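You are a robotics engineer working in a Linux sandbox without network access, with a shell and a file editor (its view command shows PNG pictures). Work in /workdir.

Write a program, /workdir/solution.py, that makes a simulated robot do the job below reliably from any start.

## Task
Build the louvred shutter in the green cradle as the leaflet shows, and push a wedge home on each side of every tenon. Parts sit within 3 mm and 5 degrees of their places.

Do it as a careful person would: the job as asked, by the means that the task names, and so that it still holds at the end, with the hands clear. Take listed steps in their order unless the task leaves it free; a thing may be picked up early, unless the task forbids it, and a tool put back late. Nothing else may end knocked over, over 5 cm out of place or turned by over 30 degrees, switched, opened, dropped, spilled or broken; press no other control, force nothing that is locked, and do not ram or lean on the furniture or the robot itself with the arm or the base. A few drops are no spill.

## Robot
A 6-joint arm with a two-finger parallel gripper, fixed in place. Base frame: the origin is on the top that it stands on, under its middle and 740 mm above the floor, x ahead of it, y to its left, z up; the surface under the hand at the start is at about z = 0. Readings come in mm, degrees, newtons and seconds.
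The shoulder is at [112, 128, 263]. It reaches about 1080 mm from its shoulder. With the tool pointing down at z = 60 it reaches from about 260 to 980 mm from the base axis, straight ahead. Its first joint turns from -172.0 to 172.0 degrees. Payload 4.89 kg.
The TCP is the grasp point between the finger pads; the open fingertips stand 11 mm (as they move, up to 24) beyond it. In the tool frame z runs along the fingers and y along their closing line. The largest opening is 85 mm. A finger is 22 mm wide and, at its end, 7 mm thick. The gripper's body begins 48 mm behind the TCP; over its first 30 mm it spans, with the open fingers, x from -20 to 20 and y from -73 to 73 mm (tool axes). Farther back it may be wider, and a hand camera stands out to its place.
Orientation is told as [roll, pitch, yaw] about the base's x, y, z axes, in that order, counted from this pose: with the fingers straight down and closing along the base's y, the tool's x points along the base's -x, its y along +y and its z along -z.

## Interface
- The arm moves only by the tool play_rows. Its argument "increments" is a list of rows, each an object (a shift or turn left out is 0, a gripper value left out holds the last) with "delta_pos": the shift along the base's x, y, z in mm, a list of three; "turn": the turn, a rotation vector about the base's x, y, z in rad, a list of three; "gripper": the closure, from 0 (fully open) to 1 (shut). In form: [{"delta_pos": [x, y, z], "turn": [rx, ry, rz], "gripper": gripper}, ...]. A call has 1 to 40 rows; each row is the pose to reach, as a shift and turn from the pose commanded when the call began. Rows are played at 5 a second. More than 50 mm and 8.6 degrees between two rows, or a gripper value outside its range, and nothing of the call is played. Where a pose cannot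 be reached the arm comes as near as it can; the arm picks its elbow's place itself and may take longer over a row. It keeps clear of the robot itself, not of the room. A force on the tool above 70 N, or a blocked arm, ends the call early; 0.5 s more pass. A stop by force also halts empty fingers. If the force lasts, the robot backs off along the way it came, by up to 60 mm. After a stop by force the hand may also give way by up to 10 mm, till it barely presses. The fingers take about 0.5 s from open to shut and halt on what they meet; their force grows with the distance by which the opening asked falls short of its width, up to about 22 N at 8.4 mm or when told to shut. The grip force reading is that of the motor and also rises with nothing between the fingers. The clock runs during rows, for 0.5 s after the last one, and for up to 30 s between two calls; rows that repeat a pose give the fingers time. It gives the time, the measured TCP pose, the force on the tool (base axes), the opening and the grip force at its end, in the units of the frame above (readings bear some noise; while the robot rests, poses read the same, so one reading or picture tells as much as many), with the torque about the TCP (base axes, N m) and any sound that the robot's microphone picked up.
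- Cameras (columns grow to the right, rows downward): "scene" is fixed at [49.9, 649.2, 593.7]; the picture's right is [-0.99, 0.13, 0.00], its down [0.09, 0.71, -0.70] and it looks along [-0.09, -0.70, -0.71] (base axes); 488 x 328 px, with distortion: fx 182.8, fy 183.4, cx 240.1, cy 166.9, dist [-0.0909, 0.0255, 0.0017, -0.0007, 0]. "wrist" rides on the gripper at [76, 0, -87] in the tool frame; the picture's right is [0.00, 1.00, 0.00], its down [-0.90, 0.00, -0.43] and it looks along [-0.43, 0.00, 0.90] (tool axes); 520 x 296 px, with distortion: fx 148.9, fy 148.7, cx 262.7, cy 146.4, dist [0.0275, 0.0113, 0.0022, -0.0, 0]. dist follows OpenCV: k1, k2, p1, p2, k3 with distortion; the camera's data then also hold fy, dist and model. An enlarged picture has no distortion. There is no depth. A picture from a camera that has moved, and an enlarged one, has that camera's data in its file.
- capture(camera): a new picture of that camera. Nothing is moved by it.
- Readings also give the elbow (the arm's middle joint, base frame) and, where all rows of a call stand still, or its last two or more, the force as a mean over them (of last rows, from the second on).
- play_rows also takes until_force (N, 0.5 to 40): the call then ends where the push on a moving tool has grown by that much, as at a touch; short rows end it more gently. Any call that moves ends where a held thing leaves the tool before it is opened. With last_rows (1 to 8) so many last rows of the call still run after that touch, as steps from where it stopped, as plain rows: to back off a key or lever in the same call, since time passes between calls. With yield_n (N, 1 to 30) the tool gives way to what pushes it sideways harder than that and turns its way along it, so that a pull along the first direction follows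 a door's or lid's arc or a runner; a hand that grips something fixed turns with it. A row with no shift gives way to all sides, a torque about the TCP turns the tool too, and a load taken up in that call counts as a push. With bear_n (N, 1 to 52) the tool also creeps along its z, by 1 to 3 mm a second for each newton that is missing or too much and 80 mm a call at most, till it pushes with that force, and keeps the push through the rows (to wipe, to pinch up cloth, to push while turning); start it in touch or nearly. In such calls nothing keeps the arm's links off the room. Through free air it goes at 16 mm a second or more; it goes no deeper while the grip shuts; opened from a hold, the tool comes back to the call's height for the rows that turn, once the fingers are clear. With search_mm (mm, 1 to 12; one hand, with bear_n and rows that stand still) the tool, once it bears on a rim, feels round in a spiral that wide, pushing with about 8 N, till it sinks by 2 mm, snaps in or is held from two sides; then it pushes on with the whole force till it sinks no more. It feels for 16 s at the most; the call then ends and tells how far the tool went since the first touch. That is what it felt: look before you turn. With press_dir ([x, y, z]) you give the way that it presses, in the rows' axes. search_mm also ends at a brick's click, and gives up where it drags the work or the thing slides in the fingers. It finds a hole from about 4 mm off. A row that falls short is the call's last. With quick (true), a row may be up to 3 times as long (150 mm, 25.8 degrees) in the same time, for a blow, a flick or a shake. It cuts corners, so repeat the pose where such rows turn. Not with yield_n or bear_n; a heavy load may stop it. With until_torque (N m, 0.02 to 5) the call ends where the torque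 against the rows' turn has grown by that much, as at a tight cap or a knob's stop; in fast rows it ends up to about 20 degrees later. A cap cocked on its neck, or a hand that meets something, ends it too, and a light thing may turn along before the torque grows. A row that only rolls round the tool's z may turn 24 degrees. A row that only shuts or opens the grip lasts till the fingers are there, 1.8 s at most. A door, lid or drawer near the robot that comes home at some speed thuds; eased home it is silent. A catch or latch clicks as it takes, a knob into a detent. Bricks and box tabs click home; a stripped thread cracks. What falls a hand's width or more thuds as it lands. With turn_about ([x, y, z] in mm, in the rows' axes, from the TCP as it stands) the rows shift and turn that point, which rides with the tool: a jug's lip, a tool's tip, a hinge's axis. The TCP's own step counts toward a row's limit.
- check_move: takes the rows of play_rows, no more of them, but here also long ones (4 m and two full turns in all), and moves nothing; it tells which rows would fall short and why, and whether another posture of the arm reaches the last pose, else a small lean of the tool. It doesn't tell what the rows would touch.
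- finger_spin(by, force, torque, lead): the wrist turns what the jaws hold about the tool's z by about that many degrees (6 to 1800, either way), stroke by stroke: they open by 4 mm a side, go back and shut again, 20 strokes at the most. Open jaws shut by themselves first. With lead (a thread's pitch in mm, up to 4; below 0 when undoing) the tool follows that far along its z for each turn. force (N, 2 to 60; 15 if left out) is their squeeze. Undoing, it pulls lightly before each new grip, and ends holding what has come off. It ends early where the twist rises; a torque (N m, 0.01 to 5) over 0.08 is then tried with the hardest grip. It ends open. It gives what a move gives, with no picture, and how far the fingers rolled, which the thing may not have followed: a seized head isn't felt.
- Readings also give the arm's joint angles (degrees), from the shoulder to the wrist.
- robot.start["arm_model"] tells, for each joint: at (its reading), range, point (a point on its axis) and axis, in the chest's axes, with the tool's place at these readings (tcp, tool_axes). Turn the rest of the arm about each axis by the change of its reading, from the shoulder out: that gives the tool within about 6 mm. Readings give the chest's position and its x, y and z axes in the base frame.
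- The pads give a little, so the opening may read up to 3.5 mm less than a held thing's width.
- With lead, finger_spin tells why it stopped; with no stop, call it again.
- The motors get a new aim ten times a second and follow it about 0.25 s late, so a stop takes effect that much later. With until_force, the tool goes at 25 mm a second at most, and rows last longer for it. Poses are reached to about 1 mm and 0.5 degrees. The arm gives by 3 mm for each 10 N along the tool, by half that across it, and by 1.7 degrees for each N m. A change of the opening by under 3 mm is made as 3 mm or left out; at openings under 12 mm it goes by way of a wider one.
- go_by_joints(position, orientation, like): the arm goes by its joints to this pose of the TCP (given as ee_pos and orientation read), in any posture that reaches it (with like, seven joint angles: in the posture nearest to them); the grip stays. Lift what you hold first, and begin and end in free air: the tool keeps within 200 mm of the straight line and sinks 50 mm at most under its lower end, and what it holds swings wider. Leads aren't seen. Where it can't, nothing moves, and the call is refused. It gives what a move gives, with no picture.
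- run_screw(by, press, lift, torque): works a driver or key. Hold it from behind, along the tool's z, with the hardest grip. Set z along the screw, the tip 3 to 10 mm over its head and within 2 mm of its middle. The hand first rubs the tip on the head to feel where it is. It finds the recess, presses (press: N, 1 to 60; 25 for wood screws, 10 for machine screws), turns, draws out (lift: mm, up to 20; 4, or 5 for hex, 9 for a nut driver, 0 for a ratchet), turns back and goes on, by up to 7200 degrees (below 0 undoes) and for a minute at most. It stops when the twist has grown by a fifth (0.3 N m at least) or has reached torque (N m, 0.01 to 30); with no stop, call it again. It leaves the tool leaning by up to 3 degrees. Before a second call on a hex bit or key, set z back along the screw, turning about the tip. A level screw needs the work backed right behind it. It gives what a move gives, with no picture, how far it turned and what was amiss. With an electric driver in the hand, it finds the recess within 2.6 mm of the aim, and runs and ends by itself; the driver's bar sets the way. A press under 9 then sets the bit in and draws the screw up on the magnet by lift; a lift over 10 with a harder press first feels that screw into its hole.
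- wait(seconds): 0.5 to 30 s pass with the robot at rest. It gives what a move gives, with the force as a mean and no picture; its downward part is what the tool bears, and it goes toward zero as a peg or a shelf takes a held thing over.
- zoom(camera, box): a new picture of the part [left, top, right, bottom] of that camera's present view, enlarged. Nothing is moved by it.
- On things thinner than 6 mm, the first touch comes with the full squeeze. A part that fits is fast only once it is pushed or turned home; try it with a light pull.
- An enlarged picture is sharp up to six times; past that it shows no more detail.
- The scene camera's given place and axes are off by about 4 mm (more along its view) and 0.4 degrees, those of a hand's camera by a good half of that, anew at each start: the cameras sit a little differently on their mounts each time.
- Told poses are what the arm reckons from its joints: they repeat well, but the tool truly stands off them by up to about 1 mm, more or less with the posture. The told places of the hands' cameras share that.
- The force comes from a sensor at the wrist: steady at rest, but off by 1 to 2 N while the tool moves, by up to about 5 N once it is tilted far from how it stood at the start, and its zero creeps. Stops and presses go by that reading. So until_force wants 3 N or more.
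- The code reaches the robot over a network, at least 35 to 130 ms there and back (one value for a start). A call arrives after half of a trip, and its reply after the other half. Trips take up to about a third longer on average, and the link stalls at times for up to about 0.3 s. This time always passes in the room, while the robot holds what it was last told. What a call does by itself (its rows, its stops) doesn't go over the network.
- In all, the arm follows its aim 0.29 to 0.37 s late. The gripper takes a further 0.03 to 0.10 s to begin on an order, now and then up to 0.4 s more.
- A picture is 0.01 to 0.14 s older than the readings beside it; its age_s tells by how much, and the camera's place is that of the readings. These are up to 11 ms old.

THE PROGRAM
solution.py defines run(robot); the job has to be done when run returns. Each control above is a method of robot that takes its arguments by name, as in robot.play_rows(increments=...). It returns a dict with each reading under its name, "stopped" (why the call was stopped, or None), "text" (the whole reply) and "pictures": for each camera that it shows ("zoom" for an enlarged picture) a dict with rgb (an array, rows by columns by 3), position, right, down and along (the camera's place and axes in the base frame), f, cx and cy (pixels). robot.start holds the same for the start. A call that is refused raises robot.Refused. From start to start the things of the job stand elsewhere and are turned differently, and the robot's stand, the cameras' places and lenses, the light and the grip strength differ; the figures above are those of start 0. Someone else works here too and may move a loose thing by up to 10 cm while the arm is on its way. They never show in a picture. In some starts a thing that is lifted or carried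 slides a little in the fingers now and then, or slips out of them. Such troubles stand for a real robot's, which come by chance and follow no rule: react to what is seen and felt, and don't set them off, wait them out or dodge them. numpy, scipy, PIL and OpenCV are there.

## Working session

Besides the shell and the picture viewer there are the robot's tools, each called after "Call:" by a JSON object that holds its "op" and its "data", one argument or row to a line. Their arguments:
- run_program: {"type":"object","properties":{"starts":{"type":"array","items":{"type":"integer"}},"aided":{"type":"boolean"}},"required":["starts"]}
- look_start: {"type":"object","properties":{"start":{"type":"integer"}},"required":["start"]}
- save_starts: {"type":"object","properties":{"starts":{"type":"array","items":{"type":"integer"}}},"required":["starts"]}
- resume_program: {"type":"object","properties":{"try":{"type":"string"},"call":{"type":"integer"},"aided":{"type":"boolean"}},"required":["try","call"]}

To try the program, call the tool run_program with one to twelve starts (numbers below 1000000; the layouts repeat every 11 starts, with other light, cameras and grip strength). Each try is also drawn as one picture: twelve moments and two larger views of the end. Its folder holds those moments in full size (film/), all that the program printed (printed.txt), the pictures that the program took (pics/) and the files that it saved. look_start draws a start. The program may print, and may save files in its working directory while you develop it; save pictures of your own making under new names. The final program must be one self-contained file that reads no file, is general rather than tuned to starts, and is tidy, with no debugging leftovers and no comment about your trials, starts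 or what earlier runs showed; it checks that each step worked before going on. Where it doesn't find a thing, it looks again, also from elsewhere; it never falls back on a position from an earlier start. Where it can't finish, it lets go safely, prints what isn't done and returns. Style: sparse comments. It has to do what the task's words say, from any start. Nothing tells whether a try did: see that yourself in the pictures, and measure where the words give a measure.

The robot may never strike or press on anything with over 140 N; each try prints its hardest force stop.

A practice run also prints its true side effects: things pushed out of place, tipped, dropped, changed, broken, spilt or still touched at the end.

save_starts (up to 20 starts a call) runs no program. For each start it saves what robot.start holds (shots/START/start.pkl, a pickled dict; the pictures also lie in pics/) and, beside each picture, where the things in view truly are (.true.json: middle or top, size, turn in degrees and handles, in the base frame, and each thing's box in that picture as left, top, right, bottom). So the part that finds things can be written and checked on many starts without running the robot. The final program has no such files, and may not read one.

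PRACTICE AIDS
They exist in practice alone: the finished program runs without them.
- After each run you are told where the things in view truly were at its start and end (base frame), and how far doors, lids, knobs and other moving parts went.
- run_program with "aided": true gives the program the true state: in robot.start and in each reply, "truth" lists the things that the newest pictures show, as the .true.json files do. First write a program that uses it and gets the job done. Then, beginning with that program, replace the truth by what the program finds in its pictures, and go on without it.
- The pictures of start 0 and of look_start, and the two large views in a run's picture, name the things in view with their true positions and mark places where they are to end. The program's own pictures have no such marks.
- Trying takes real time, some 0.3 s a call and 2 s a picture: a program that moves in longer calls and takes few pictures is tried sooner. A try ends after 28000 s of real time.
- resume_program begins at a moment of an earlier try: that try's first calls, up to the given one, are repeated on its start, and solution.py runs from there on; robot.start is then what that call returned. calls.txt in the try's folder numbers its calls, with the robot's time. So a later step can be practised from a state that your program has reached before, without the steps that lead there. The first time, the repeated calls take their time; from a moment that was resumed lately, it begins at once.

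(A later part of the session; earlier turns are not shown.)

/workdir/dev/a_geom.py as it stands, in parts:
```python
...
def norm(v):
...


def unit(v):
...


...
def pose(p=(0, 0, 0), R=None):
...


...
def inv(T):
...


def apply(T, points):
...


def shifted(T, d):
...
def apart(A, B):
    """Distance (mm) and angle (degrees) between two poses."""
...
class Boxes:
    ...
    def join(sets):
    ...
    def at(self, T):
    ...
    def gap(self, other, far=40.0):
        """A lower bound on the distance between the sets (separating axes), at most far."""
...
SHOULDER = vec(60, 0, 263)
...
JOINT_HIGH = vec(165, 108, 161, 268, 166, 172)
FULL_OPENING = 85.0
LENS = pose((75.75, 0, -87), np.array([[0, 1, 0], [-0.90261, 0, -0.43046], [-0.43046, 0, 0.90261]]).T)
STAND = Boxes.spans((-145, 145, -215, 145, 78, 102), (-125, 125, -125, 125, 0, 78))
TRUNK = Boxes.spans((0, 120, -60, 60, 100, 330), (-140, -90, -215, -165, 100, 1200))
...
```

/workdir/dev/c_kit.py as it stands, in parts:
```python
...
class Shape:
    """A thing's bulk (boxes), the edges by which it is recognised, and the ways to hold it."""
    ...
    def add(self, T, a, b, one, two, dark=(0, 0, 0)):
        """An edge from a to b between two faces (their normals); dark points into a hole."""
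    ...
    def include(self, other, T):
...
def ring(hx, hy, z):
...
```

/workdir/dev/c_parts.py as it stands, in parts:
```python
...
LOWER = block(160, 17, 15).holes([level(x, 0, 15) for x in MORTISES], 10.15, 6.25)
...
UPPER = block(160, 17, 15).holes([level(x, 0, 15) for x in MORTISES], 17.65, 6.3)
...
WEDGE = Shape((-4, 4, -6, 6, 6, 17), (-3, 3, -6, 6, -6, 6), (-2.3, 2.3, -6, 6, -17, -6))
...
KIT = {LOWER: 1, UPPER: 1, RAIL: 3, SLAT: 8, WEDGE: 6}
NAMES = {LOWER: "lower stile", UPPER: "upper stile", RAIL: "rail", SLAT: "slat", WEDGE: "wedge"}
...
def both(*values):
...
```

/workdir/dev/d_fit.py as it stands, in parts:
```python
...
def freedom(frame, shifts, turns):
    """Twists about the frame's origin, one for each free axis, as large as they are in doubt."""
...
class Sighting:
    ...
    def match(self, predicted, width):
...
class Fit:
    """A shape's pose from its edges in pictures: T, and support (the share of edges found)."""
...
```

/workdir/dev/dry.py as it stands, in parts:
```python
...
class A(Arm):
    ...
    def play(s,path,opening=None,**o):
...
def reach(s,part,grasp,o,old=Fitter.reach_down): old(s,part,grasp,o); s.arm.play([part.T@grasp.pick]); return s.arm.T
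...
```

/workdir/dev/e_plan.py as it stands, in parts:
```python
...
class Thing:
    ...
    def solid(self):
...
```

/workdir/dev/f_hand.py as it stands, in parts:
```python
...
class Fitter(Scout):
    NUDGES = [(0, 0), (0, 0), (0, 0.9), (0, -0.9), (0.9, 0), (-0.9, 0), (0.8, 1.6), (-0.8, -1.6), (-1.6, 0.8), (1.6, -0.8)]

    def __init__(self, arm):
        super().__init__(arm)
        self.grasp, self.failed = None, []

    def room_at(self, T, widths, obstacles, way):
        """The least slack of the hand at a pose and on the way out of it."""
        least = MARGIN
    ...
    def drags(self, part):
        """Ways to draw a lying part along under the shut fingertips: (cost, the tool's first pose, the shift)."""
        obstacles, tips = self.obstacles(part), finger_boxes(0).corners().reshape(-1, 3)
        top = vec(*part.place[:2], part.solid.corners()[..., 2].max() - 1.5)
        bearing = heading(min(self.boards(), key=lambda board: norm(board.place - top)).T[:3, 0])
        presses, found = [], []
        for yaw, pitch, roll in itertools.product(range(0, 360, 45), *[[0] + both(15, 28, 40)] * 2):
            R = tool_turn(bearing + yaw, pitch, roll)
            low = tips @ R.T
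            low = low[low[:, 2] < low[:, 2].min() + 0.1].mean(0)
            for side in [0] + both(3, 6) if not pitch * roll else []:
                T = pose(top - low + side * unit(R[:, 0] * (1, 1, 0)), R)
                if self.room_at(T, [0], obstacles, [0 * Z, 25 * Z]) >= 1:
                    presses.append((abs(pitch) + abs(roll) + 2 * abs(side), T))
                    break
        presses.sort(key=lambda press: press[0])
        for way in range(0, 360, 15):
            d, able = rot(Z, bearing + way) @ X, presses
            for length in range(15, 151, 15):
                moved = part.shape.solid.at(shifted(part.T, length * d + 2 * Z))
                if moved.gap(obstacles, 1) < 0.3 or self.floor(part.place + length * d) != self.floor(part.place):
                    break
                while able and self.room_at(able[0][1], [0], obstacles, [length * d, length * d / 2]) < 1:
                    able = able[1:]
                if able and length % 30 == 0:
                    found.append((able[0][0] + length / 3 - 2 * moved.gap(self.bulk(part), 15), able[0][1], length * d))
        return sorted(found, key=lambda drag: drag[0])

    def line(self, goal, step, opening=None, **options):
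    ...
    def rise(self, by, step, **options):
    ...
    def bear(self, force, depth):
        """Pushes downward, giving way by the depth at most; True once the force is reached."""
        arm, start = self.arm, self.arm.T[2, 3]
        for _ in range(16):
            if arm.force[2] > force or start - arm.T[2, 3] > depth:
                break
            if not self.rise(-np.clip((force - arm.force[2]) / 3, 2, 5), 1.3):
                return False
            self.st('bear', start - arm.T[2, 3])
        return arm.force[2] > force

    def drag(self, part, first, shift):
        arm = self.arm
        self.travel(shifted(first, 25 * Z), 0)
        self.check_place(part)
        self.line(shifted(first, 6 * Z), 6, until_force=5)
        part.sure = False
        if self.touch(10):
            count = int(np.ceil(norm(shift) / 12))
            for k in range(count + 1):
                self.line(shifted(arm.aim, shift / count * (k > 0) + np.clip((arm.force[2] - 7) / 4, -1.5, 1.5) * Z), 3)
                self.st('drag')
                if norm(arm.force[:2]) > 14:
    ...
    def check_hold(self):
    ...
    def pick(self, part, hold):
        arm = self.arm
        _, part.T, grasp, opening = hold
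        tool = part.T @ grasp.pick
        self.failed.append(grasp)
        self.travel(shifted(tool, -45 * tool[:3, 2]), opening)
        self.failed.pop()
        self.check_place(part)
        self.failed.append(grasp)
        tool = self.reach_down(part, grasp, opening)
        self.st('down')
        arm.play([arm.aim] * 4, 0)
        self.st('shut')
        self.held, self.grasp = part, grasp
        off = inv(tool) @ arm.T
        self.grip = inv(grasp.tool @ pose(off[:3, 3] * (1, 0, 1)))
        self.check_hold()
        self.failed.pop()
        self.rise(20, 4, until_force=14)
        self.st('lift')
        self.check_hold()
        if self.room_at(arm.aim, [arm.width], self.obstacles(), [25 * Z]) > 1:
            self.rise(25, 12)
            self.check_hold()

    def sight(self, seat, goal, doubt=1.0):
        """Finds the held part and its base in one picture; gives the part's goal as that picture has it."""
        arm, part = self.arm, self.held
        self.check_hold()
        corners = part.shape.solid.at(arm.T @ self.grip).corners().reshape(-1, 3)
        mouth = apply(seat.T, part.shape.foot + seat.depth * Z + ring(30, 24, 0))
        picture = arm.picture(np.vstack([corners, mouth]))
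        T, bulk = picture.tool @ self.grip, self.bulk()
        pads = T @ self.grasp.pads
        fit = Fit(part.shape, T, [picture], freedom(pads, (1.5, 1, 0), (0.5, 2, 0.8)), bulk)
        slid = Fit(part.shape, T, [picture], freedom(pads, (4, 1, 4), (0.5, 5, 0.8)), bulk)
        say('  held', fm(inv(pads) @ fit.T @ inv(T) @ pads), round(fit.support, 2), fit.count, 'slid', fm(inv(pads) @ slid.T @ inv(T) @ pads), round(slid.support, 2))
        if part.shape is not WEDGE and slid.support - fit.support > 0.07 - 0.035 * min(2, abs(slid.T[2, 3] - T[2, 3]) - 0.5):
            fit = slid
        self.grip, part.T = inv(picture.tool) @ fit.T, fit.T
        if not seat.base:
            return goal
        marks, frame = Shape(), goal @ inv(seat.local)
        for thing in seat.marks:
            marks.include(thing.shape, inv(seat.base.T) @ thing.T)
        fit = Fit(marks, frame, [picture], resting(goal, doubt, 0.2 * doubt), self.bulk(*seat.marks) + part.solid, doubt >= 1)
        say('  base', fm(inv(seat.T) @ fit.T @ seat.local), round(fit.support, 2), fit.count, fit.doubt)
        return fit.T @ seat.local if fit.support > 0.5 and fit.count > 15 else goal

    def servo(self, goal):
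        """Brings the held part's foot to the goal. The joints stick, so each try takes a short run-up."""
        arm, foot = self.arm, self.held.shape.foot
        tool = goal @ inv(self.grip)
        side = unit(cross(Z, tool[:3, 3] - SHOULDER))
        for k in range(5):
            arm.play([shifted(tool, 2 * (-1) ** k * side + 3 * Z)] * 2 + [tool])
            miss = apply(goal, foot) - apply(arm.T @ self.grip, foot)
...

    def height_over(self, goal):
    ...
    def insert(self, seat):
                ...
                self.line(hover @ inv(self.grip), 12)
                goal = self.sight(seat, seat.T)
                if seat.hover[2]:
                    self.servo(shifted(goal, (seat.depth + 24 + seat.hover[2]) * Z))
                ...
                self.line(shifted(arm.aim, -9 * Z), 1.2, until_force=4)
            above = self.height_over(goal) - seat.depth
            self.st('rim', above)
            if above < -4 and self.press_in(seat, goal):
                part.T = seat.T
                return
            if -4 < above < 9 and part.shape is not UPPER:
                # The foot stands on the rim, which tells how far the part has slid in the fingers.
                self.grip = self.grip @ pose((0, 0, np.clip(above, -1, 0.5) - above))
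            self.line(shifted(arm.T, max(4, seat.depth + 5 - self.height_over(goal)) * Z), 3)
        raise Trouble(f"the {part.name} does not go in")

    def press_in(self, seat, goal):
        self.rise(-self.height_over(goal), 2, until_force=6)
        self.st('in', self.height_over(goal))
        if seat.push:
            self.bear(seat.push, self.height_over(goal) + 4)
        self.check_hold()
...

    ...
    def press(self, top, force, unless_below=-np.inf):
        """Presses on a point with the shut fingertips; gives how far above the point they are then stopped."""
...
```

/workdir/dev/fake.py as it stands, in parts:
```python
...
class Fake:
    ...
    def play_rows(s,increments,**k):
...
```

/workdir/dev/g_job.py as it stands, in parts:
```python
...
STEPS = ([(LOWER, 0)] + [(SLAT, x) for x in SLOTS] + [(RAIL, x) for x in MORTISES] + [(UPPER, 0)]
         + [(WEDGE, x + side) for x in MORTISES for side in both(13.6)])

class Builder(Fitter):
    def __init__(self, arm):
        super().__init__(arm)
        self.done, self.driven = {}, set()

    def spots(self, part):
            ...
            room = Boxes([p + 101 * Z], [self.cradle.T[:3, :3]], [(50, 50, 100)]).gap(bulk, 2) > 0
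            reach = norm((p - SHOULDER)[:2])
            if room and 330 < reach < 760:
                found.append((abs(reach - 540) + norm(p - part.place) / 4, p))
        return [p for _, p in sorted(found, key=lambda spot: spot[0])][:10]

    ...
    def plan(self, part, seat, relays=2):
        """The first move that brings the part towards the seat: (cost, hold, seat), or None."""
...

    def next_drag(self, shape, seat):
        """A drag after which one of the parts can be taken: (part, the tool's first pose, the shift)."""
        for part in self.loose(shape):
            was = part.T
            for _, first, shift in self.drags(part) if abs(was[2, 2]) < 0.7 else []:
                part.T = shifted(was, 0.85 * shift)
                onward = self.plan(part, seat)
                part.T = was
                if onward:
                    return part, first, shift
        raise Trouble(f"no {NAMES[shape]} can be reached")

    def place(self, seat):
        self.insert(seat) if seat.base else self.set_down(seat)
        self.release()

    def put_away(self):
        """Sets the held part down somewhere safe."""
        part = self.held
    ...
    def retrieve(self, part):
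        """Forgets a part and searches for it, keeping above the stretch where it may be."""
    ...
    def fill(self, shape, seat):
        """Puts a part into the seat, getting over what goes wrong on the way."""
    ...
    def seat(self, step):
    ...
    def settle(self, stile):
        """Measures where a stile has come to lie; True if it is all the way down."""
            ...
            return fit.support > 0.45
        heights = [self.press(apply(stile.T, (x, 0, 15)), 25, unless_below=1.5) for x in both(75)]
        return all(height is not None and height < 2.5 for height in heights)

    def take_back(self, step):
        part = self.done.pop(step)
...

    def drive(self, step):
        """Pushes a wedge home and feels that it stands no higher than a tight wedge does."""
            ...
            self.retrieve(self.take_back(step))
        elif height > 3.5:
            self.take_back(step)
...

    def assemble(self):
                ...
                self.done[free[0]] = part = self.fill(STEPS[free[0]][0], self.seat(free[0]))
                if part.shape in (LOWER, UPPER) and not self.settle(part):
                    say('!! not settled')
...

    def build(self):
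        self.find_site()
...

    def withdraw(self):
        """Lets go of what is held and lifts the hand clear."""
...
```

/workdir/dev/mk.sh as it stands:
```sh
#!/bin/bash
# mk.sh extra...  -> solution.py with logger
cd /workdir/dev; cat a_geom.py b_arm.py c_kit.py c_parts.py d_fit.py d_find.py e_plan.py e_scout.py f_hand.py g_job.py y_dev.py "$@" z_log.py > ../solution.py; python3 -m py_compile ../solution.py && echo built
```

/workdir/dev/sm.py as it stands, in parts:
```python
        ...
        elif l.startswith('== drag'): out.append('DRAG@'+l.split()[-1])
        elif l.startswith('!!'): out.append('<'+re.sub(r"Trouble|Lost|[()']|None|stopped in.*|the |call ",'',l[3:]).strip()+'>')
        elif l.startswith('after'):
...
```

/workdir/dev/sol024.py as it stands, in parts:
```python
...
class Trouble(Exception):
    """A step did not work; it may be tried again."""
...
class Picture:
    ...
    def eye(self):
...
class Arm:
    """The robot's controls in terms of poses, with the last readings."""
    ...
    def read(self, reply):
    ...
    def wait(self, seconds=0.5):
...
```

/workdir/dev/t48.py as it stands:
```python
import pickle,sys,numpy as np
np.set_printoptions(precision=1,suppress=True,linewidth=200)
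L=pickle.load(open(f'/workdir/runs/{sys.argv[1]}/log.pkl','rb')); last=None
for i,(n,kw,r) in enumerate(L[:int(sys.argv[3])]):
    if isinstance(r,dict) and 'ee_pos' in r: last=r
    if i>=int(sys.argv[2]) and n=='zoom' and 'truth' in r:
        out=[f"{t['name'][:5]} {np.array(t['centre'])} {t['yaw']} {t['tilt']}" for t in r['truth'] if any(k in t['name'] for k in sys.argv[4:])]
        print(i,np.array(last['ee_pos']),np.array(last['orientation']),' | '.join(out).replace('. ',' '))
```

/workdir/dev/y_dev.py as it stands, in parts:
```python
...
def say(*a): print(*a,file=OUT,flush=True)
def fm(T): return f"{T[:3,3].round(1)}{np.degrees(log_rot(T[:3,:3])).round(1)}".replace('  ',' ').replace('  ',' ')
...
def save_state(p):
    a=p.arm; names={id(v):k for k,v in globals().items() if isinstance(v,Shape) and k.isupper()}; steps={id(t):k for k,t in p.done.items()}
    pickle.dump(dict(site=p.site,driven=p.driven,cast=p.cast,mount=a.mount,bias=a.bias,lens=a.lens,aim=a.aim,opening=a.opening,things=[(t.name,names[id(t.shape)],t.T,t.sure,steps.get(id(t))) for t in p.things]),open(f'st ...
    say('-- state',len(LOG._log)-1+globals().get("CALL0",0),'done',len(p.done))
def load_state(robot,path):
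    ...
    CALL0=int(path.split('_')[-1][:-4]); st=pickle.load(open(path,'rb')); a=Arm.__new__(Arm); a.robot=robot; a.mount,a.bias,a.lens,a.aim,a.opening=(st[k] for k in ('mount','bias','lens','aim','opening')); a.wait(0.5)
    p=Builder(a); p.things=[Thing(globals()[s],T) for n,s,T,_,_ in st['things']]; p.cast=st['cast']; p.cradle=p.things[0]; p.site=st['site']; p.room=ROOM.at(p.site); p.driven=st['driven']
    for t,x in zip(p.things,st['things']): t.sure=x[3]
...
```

View /tmp/v.png

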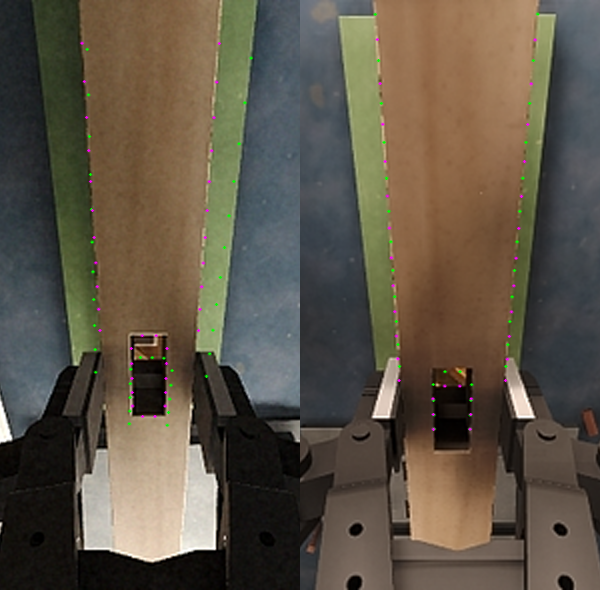

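```bash
cd /workdir/dev; python3 lg.py 026_start21 385 14 all; python3 t48.py 026_start21 378 400 upper; cd ../runs; python3 - <<'EOF'
import re,glob
for f in sorted(glob.glob('02[69]*/notes.txt')):
    name=None
    for l in open(f):
        if l.startswith('== grasp'): name=l.split()[2]+'@'+l.split()[-1]
        m=re.match(r'\s+held (.*\]) ([\d.]+) \d+ slid (.*\]) ([\d.]+)',l)
        if m and float(m[4])-float(m[2])>0.065 and 'wedge' not in name: print(f[:11],name,m[1],m[2],m[3],m[4])
EOF
```

```text
== grasp upper stile [870 432. 23.] 0.0 0 0 34 [0 0 0.] to [607. 114. 149.] call 380
pre upper stile [1.2 0.9 0 ][-0.1 0.3 -0.2] 0.86 57
down aim-p [0 0.2 -0.1] F [-0.3 -0.5 0.6]
shut t 593 aim-p [-0.1 0.2 -0.2] F [-0.4 0.3 1.1] w 34.0
lift aim-p [-0.1 -0.4 1.1] F [-0.5 0.1 -0.6]
held [-1.8 0.2 0 ][0.1 -1. -2.4] 0.56 36 slid [-0.3 0.2 -17.4][0 -0.7 -0.1] 0.83
base [0 0.4 0 ][0 0 -0.] 0.86 46
held [0 0 -0.][0 -0.3 0 ] 0.83 37 slid [0.4 0 -1. ][0 0.3 0 ] 0.84
base [0 0.5 0 ][0 0 -0.] 0.86 48
servo [-0.12 -0.01 0.81] 0.08
rim h=-6.1 aim-p [-0.3 -0.3 0.1] F [0.1 -0.7 -1. ]
in h=1.7 F [-0.8 -1.2 0.8] STOP
bear h=0.0 aim-p [-0.2 0.2 -5. ] F [-3. -1.3 10 ]
bear h=3.5 aim-p [-0.5 -0.7 -6.5] F [-1.4 -1.3 14.9]
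379 [846.9 355.7 183.9] [  0.1 -27.9  30.1] upper [872 432  23.] -42.0 0
381 [871.  433.3  83.8] [  0.1  -0.1 138. ] upper [872 432  23.] -42.0 0
389 [607.  114.9 224.4] [ 0.1  0.  44.9] upper [608 114 190.] -135.0 0
391 [607.7 114.1 218.2] [ 0.   0.5 44.9] upper [609 113 183.] -135.0 1
026_start21 slat@113 [ 1.3 0.2 -0. ][-0.2 1.6 -0. ] 0.65 [-0.5 0.2 -5.7][-0.2 -0.6 -0.2] 0.78
026_start21 upper@380 [-1.8 0.2 0. ][ 0.1 -1. -2.4] 0.56 [ -0.3 0.2 -17.4][-0. -0.7 -0.1] 0.83
029_start30 lower@42 [-0.9 -0.4 -0. ][-0.1 3.9 -0.2] 0.75 [ 0.5 -0. 8.4][-0.1 -2.4 -0. ] 0.85
029_start30 lower@42 [-1.2 -0.2 -0. ][-0. 4.8 -0.1] 0.78 [-0.1 -0. 5.9][-0. 0.4 -0. ] 0.85
029_start30 upper@641 [ 0.6 0. -0. ][-0. -0.9 0. ] 0.73 [-4.6 0. -1.5][ 0. -0. 0.] 0.82
```

```bash
cd /workdir/dev; cp f_hand.py f_hand.old; cp g_job.py g_job.old; python3 - <<'EOF'
import re
s=open('f_hand.py').read()
def rep(a,b,cnt=1):
    global s
    assert s.count(a)>=1,a
    s=s.replace(a,b)
rep("NUDGES = [(0, 0), (0, 0), (0, 0.9), (0, -0.9), (0.9, 0), (-0.9, 0), (0.8, 1.6), (-0.8, -1.6), (-1.6, 0.8), (1.6, -0.8)]",
    "NUDGES = [(0, 0), (0, 0.9), (0, -0.9), (1.4, 0), (-1.4, 0), (0, 0), (0.9, 1.8), (-0.9, -1.8), (-2.4, 0.5), (2.4, -0.5)]")
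rep("self.grasp, self.failed = None, []","self.grasp, self.taken, self.failed = None, None, []")
rep("""        presses.sort(key=lambda press: press[0])
        for way in range(0, 360, 15):
""","""        presses.sort(key=lambda press: press[0])
        least = min(0.3, part.shape.solid.at(shifted(part.T, 2 * Z)).gap(obstacles, 1) - 0.3)
        for way in range(0, 360, 15):
""")
rep("if moved.gap(obstacles, 1) < 0.3 or","if moved.gap(obstacles, 1) < least or")
rep('''        """Pushes downward, giving way by the depth at most; True once the force is reached."""
        arm, start = self.arm, self.arm.T[2, 3]
        for _ in range(16):
            if arm.force[2] > force or start - arm.T[2, 3] > depth:
                break
            if not self.rise(-np.clip((force - arm.force[2]) / 3, 2, 5), 1.3):
                return False
            self.st('bear', start - arm.T[2, 3])
        return arm.force[2] > force
''','''        """Pushes downward, giving way by the depth at most; True once the force is reached.

        The loaded arm gives outward too, so it is steered against that."""
        arm, start = self.arm, self.arm.T[:3, 3].copy()
        way = unit((SHOULDER - start) * (1, 1, 0)) * 0.12 - Z
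        for _ in range(16):
            drift = arm.T[:3, 3] - start
            if arm.force[2] > force or -drift[2] > depth:
                break
            step = np.clip((force - arm.force[2]) / 3, 2, 5) * way - 0.7 * np.clip(drift, -1, 1) * (1, 1, 0)
            if not self.line(shifted(arm.aim, step), 1.3):
                return False
            self.st('bear ' + str((arm.T[:2, 3] - start[:2]).round(1)), start[2] - arm.T[2, 3])
        return arm.force[2] > force

    def feel_round(self):
        """Searches in a spiral for the hole on whose rim the held part stands."""
        arm = self.arm
        if arm.play([arm.aim] * 2, bear_n=10, search_mm=3, press_dir=[0, 0, -1]):
            arm.aim = shifted(arm.T, -GIVE * arm.force)
''')
rep("self.grip = inv(grasp.tool @ pose(off[:3, 3] * (1, 0, 1)))","self.grip = self.taken = inv(grasp.tool @ pose(off[:3, 3] * (1, 0, 1)))")
a=s.index("    def sight("); b=s.index("    def servo(")
s=s[:a]+'''    def find_held(self, picture, lenient):
        """Settles how the part sits in the fingers: as it was taken, unless it is seen to have slid."""
        part, shape = self.held, self.held.shape
        T, bulk = picture.tool @ self.taken, self.bulk()
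        pads = T @ self.grasp.pads
        fit = Fit(shape, T, [picture], freedom(pads, (1.3, 1, 0), (0.5, 0.6 if shape is WEDGE else 2, 0.7)), bulk)
        loose = freedom(pads, (1.3 if shape in STILES else 4, 1, 4), (0.5, 4, 0.8))
        slid, fallen = (Fit(shape, shifted(T, -drop * Z), [picture], loose, bulk) for drop in (0, 11))
        if fallen.support > slid.support + 0.05 and shape is not WEDGE:
            slid = fallen
        say('  held', fm(inv(pads) @ fit.T @ inv(T) @ pads), round(fit.support, 2), fit.count, 'slid', fm(inv(pads) @ slid.T @ inv(T) @ pads), round(slid.support, 2))
        gain = slid.support - fit.support - 0.14 * (shape is WEDGE and not lenient)
        part.T = slid.T if gain > 0.025 else fit.T
        self.grip = inv(picture.tool) @ part.T
        if gain > 0.1 and not lenient:
            self.taken = self.grip

    def sight(self, seat, goal, doubt=1.0, lenient=False):
        """Finds the held part and its base in one picture; gives the part's goal as that picture has it."""
        arm, part = self.arm, self.held
        self.check_hold()
        corners = part.shape.solid.at(arm.T @ self.grip).corners().reshape(-1, 3)
        mouth = apply(seat.T, part.shape.foot + seat.depth * Z + ring(30, 24, 0))
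        picture = arm.picture(np.vstack([corners, mouth]))
        self.find_held(picture, lenient)
        if not seat.base:
            return goal
        marks, frame = Shape(), goal @ inv(seat.local)
        for thing in seat.marks:
            marks.include(thing.shape, inv(seat.base.T) @ thing.T)
        # Seen lengthwise, the edges of the cradle's ends lie too close together to be told apart.
        twists = freedom(goal, (doubt * (seat.base is not self.cradle), doubt, 0), (0, 0, 0.2 * doubt))
        fit = Fit(marks, frame, [picture], twists, self.bulk(*seat.marks) + part.solid, doubt >= 1)
        say('  base', fm(inv(seat.T) @ fit.T @ seat.local), round(fit.support, 2), fit.count)
        return fit.T @ seat.local if fit.support > 0.5 and fit.count > 15 else goal

'''+s[b:]
rep("""                goal = self.sight(seat, seat.T)
                if seat.hover[2]:""","""                goal = self.sight(seat, seat.T, lenient=k in (3, 5, 7))
                if seat.hover[2]:""")
a=s.index("            above = self.height_over(goal) - seat.depth"); b=s.index("            self.line(shifted(arm.T, max(4, seat.depth")
s=s[:a]+'''            above = self.height_over(goal) - seat.depth
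            self.st('rim', above)
            if -4 < above < 9 and part.shape not in STILES:
                if not -1.5 < above < 1:
                    # The foot stands on the rim, which tells how far the part has slid in the fingers.
                    self.grip = self.taken = self.grip @ pose((0, 0, np.clip(above, -1, 0.5) - above))
                if part.shape is not WEDGE:
                    self.feel_round()
                    self.st('search', self.height_over(goal) - seat.depth)
            if self.height_over(goal) < seat.depth - 4 and self.press_in(seat, goal):
                part.T = seat.T
                return
'''+s[b:]
rep("self.rise(-self.height_over(goal), 2, until_force=6)","if self.height_over(goal) > 0.5:\n            self.rise(-self.height_over(goal), 2, until_force=6)")
rep("self.bear(seat.push, self.height_over(goal) + 4)","self.bear(seat.push, max(0, self.height_over(goal)) + 4)")
open('f_hand.py','w').write(s)

s=open('c_parts.py').read()
rep("KIT = {","STILES = (LOWER, UPPER)\nKIT = {")
open('c_parts.py','w').write(s)
for f in ('e_scout.py','g_job.py'):
    s=open(f).read(); s=s.replace("in (LOWER, UPPER)","in STILES"); open(f,'w').write(s)
s=open('a_geom.py').read()
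rep("FULL_OPENING = 85.0\n","FULL_OPENING = 85.0\nGIVE = 0.3  # mm for each newton\n")
open('a_geom.py','w').write(s)

s=open('g_job.py').read()
rep("self.done, self.driven = {}, set()","self.done, self.driven, self.felt = {}, set(), 0.0")
a=s.index("    def next_drag("); b=s.index("    def place(")
s=s[:a]+'''    def next_drag(self, shape, seat):
        """A drag after which one of the parts can be taken, else one that brings it nearer to mid-reach."""
        best = (10, None)
        for part in self.loose(shape):
            was = part.T
            for _, first, shift in self.drags(part) if abs(was[2, 2]) < 0.7 else []:
                part.T = shifted(was, 0.85 * shift)
                onward, gain = self.plan(part, seat), off_reach(was[:3, 3]) - off_reach(part.place)
                part.T = was
                if onward:
                    return part, first, shift
                if gain > best[0]:
                    best = gain, (part, first, shift)
        if not best[1]:
            raise Trouble(f"no {NAMES[shape]} can be reached")
        return best[1]

'''+s[b:]
rep("""            reach = norm((p - SHOULDER)[:2])
            if room and 330 < reach < 760:
                found.append((abs(reach - 540) + norm(p - part.place) / 4, p))""","""            if room and off_reach(p) < 215:
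                found.append((off_reach(p) + norm(p - part.place) / 4, p))""")
rep("class Builder(Fitter):",'''def off_reach(p):
    return abs(norm((p - SHOULDER)[:2]) - 545)


class Builder(Fitter):''')
a=s.index("        heights = [self.press(apply(stile.T, (x, 0, 15)), 25"); b=s.index("    def take_back(")
s=s[:a]+'''        heights = self.feel_level(stile, 1.0)
        if max(heights) > 2 or np.ptp(heights) > 1.5:
            return False
        self.felt = min(heights)
        return True

    def feel_level(self, stile, limit):
        """The upper stile's height near both ends, after pressing it down where it is above the limit."""
        heights = [self.press(apply(stile.T, (x, 0, 15)), 25, unless_below=limit) for x in both(90)]
        return [np.inf if height is None else height for height in heights]

'''+s[b:]
rep("        elif height > 3.5:","        elif height > self.felt + 2.5:")
open('g_job.py','w').write(s)
EOF
grep -n "def between" -A7 a_geom.py
```

```text
86:def between(A, B, step=45.0, turn=8.0):
87-    """Evenly spaced poses after A, up to B."""
88-    d, w = B[:3, 3] - A[:3, 3], log_rot(B[:3, :3] @ A[:3, :3].T)
89-    n = max(1, int(np.ceil(max(norm(d) / step, np.degrees(norm(w)) / turn))))
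90-    return [pose(A[:3, 3] + d * k / n, exp_rot(w * k / n) @ A[:3, :3]) for k in range(1, n + 1)]
91-
92-
93-class Boxes:
```

```bash
cd /workdir/dev; python3 - <<'EOF'
s=open('g_job.py').read()
def rep(a,b):
    global s
    assert s.count(a)==1,a
    s=s.replace(a,b)
rep("self.feel_level(stile, 1.0)","self.feel_level(stile, 0.3)")
a=s.index("    def drive("); b=s.index("    def build(")
s=s[:a]+'''    def lies_flat(self):
        """Feels whether pushing the wedges has lifted the upper stile; if so, it is pressed down for a new round."""
        stile = self.done[STEPS.index((UPPER, 0))]
        if max(self.feel_level(stile, np.inf)) < self.felt + 1.5:
            return True
        say('!! lifted')
        self.feel_level(stile, -np.inf)
        self.driven.clear()
        self.push = 25
        return False

    def drive(self, step):
        """Pushes a wedge home and feels that it stands no higher than a tight wedge does."""
        height = self.press(apply(self.done[step].seat.T, (0, 0, 10)), self.push)
        if height is None:
            self.retrieve(self.take_back(step))
        elif height < self.felt + 2.5:
            self.driven.add(step)
        elif self.lies_flat():
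            self.take_back(step)

    def assemble(self):
        for _ in range(len(STEPS) + 5 * KIT[WEDGE]):
            save_state(self)
            free = [step for step in range(len(STEPS)) if step not in self.done]
            slack = [step for step, part in self.done.items() if part.shape is WEDGE and step not in self.driven]
            if free:
                self.done[free[0]] = part = self.fill(STEPS[free[0]][0], self.seat(free[0]))
                if part.shape in STILES and not self.settle(part):
                    say('!! not settled')
                    self.take_back(free[0])
            elif slack:
                self.drive(slack[0])
            elif self.lies_flat():
                return
        raise Trouble("the parts do not stay home")

'''+s[b:]
rep("self.done, self.driven, self.felt = {}, set(), 0.0","self.done, self.driven = {}, set()\n        self.felt, self.push = 0.0, 50")
open('g_job.py','w').write(s)
s=open('y_dev.py').read()
rep("driven=p.driven,","driven=p.driven,felt=p.felt,")
rep("p.driven=st['driven']","p.driven=st['driven']; p.felt=st.get('felt',-1.3)")
open('y_dev.py','w').write(s)
EOF
cat > e16.py <<'EOF'
def run(robot):
    p=load_state(robot,'/workdir/runs/029_start30/state_1049.pkl'); a=p.arm
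    p.assemble()
    p.driven.clear(); p.assemble()
    # closing on the lying-like stile is not at hand here; only the wedges are pressed
    p.withdraw()
EOF
./mk.sh e16.py
```

```text
built
```

Call:
{"op": "resume_program", "data": {
  "try": "029_start30",
  "call": 1049
}}

```text
start 30: the program ran to its end; ended at 1733 s after 134 calls; force stops 1, the hardest at 70 N; side effects: none; picture: runs/031_start30/film.png
truly, at the start (base frame, mm): lower stile middle [39.0, 346.0, 23.0], turned 44.0 degrees; upper stile middle [31.0, 480.0, 23.0], turned 46.0 degrees; tenoned rail middle [24.0, 203.0, 76.0], turned -46.0 degrees; tenoned rail middle [103.0, 279.0, 76.0], turned -46.0 degrees; tenoned rail middle [253.0, 462.0, 17.0], turned 95.0 degrees; oak slat middle [400.0, -159.0, 64.0], turned -45.0 degrees; oak slat middle [448.0, -207.0, 64.0], turned -45.0 degrees; oak slat middle [456.0, -103.0, 64.0], turned -45.0 degrees; oak slat middle [504.0, -151.0, 64.0], turned -45.0 degrees; oak slat middle [513.0, -46.0, 64.0], turned -45.0 degrees; oak slat middle [561.0, -94.0, 64.0], turned -45.0 degrees; oak slat middle [569.0, 11.0, 64.0], turned -45.0 degrees; oak slat middle [617.0, -37.0, 64.0], turned -45.0 degrees; small walnut wedge middle [455.0, -291.0, 17.0], turned 23.0 degrees; small walnut wedge middle [669.0, -130.0, 25.0], turned 149.0 degrees; small walnut wedge middle [654.0, -173.0, 25.0], turned 46.0 degrees
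truly, at the end (base frame, mm): lower stile middle [312.0, 113.0, 29.0], turned -45.0 degrees; upper stile middle [312.0, 113.0, 149.0], turned -45.0 degrees; tenoned rail middle [312.0, 113.0, 98.0], turned 135.0 degrees; tenoned rail middle [215.0, 211.0, 98.0], turned 135.0 degrees; tenoned rail middle [410.0, 16.0, 98.0], turned 135.0 degrees; oak slat middle [289.0, 136.0, 86.0], turned 0.0 degrees; oak slat middle [352.0, 73.0, 86.0], turned 0.0 degrees; oak slat middle [272.0, 153.0, 86.0], turned 0.0 degrees; oak slat middle [386.0, 39.0, 86.0], turned 0.0 degrees; oak slat middle [369.0, 56.0, 86.0], turned 0.0 degrees; oak slat middle [255.0, 170.0, 86.0], turned 0.0 degrees; oak slat middle [238.0, 188.0, 86.0], turned 0.0 degrees; small walnut wedge middle [205.0, 220.0, 163.0], turned 134.0 degrees; small walnut wedge middle [303.0, 123.0, 163.0], turned 135.0 degrees; small walnut wedge middle [225.0, 200.0, 163.0], turned 135.0 degrees; small walnut wedge middle [323.0, 103.0, 163.0], turned 135.0 degrees
```

```bash
cd /workdir/runs; grep -v "^--" 031_start30/notes.txt | sed 's/stopped in.*//; s/ w 0.0//; s/ t [0-9]*//' | awk '/touch/{if(last)print last; last=""; printf "%s ", $1" "$2; next}{last=$0}' | cut -c1-150; python3 ../dev/t48.py 031_start30 0 200 wedge | tail -1
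```

```text
touch h=-1.2     bear [ 0.2 -0.3] h=1.4 aim-p [ -2.8  -1.9 -19.8] F [-0.9  0.7 52. ]  
retouch h=-1.3 touch h=-1.8     bear [0.5 0.4] h=1.4 aim-p [ -3.3  -2.9 -18.5] F [ 0.5  2.9 52.1]  
retouch h=-2.0 touch h=-1.3     bear [ 0.2 -0.4] h=0.9 aim-p [ -3.1   0.  -19.9] F [-4.5  4.7 54.2]  
retouch h=-1.3 touch h=-1.3     bear [0.  0.2] h=0.8 aim-p [ -3.5  -0.8 -19.8] F [-2.7  2.7 54.2]  
retouch h=-1.2 touch h=-1.2     bear [ 0.3 -0.6] h=1.0 aim-p [ -4.2   1.3 -20.7] F [ 0.6  0.6 50.5]  
retouch h=-1.2 touch h=-1.3     bear [ 0.1 -0.3] h=1.0 aim-p [ -3.6   0.1 -20.4] F [-1.4  3.3 53.2]  
retouch h=-1.3 touch h=-1.3 touch h=-1.3 touch h=-1.4     bear [0.2 0. ] h=1.1 aim-p [ -2.8  -2.2 -20.2] F [-4.1  1.8 52.7]  
retouch h=-1.3 touch h=-1.8     bear [0.8 0.5] h=1.4 aim-p [ -3.7  -3.6 -18.7] F [-2.3  5.8 55.5]  
retouch h=-2.2 touch h=-1.2     bear [-0.1 -0.1] h=1.1 aim-p [ -2.4  -0.8 -19.7] F [-5.   6.1 54.8]  
retouch h=-1.1 touch h=-1.3     bear [0.1 0. ] h=0.7 aim-p [ -3.   -1.3 -20.2] F [-3.8  3.6 55.1]  
retouch h=-1.3 touch h=-1.3     bear [ 0.6 -0.7] h=1.2 aim-p [ -4.2   2.2 -20.2] F [ 0.9  1.2 51.6]  
retouch h=-1.4 touch h=-1.2     bear [ 0.  -0.5] h=0.8 aim-p [ -3.1   1.2 -20.6] F [-1.5  3.5 53.1]  
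retouch h=-1.4 touch h=-1.2 touch h=-1.2 
```

```bash
cd /workdir/dev; cat > e17.py <<'EOF'
def run(robot):
    import re
    a=Arm.__new__(Arm); a.robot=robot; a.bias=np.eye(4); a.opening=52.; a.wait(0.5); a.aim=a.T.copy(); home=a.T.copy(); out=[]
    for k in range(16):
        for mode in ('step','direct'):
            y=(0,0.7,-0.7,1.5,-1.5,3,-3,0)[k%8]
            a.play([home@pose((0,y,0))]*3,52); n=[]
            if mode=='step':
                rows=[]
                for w in (44,40,36,32,0,0): a.opening=w; rows+=a.rows([a.aim])
                r=robot.play_rows(increments=rows); a.read(r)
                if a.stopped: a.aim=a.T.copy()
            else: a.play([a.aim]*4,0)
            out.append(mode[0]+('!' if a.stopped else '')+f"{a.force[2]:.0f}")
    print(' '.join(out))
EOF
./mk.sh e17.py
```

```text
built
```

Call:
{"op": "resume_program", "data": {
  "try": "029_start30",
  "call": 730
}}

```text
start 30: the program ran to its end; ended at 1146 s after 65 calls; force stops 0; side effects: lv upper is still touched; picture: runs/032_start30/film.png
truly, at the start (base frame, mm): lower stile middle [39.0, 346.0, 23.0], turned 44.0 degrees; upper stile middle [31.0, 480.0, 23.0], turned 46.0 degrees; tenoned rail middle [24.0, 203.0, 76.0], turned -46.0 degrees; tenoned rail middle [103.0, 279.0, 76.0], turned -46.0 degrees; tenoned rail middle [253.0, 462.0, 17.0], turned 95.0 degrees; oak slat middle [400.0, -159.0, 64.0], turned -45.0 degrees; oak slat middle [448.0, -207.0, 64.0], turned -45.0 degrees; oak slat middle [456.0, -103.0, 64.0], turned -45.0 degrees; oak slat middle [504.0, -151.0, 64.0], turned -45.0 degrees; oak slat middle [513.0, -46.0, 64.0], turned -45.0 degrees; oak slat middle [561.0, -94.0, 64.0], turned -45.0 degrees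; oak slat middle [569.0, 11.0, 64.0], turned -45.0 degrees; oak slat middle [617.0, -37.0, 64.0], turned -45.0 degrees; small walnut wedge middle [455.0, -291.0, 17.0], turned 23.0 degrees; small walnut wedge middle [669.0, -130.0, 25.0], turned 149.0 degrees; small walnut wedge middle [654.0, -173.0, 25.0], turned 46.0 degrees
truly, at the end (base frame, mm): lower stile middle [311.0, 114.0, 29.0], turned -45.0 degrees; upper stile middle [-9.0, 542.0, 15.0], turned 30.0 degrees; tenoned rail middle [311.0, 114.0, 98.0], turned 135.0 degrees; tenoned rail middle [214.0, 211.0, 98.0], turned 135.0 degrees; tenoned rail middle [409.0, 16.0, 98.0], turned 135.0 degrees; oak slat middle [335.0, 91.0, 86.0], turned 0.0 degrees; oak slat middle [288.0, 137.0, 86.0], turned 0.0 degrees; oak slat middle [351.0, 74.0, 86.0], turned 0.0 degrees; oak slat middle [271.0, 154.0, 86.0], turned 0.0 degrees; oak slat middle [386.0, 39.0, 86.0], turned 0.0 degrees; oak slat middle [368.0, 57.0, 86.0], turned 0.0 degrees; oak slat middle [254.0, 171.0, 86.0], turned 0.0 degrees; oak slat middle [237.0, 188.0, 86.0], turned 0.0 degrees; stile parts board middle [47.0, 337.0, 11.0], turned -46.0 degrees
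s0 d0 s1 d2 s0 d-0 s1 d0 s0 d1 s0 d-0 s0 d0 s0 d0 s1 d0 s1 d0 s0 d0 s0 d-1 s-0 d-0 s0 d0 s0 d0 s0 d4
```

```bash
cd /workdir/dev; OMP_NUM_THREADS=1 timeout 500 python3 t50.py | head -8; ./mk.sh; python3 -m pyflakes ../solution.py 2>&1 | head
```

```text
18 [ 46.31 -91.53  11.79] rv[ 64.94  67.07 -69.76] [[ 0.    1.    0.03]
 [-0.07  0.03 -1.  ]
 [-1.    0.    0.07]] 0.13694366715713713 [ 360.93 -117.18   -0.  ] rv[  -0.     -0.   -133.57]
9
50 [ -0. -30.   0.] 28
50 [-0. 30.  0.] 28
52 [-8. 29.  0.] 40
52 [ -8. -29.   0.] 40
built
python3.13: No module named pyflakes
```

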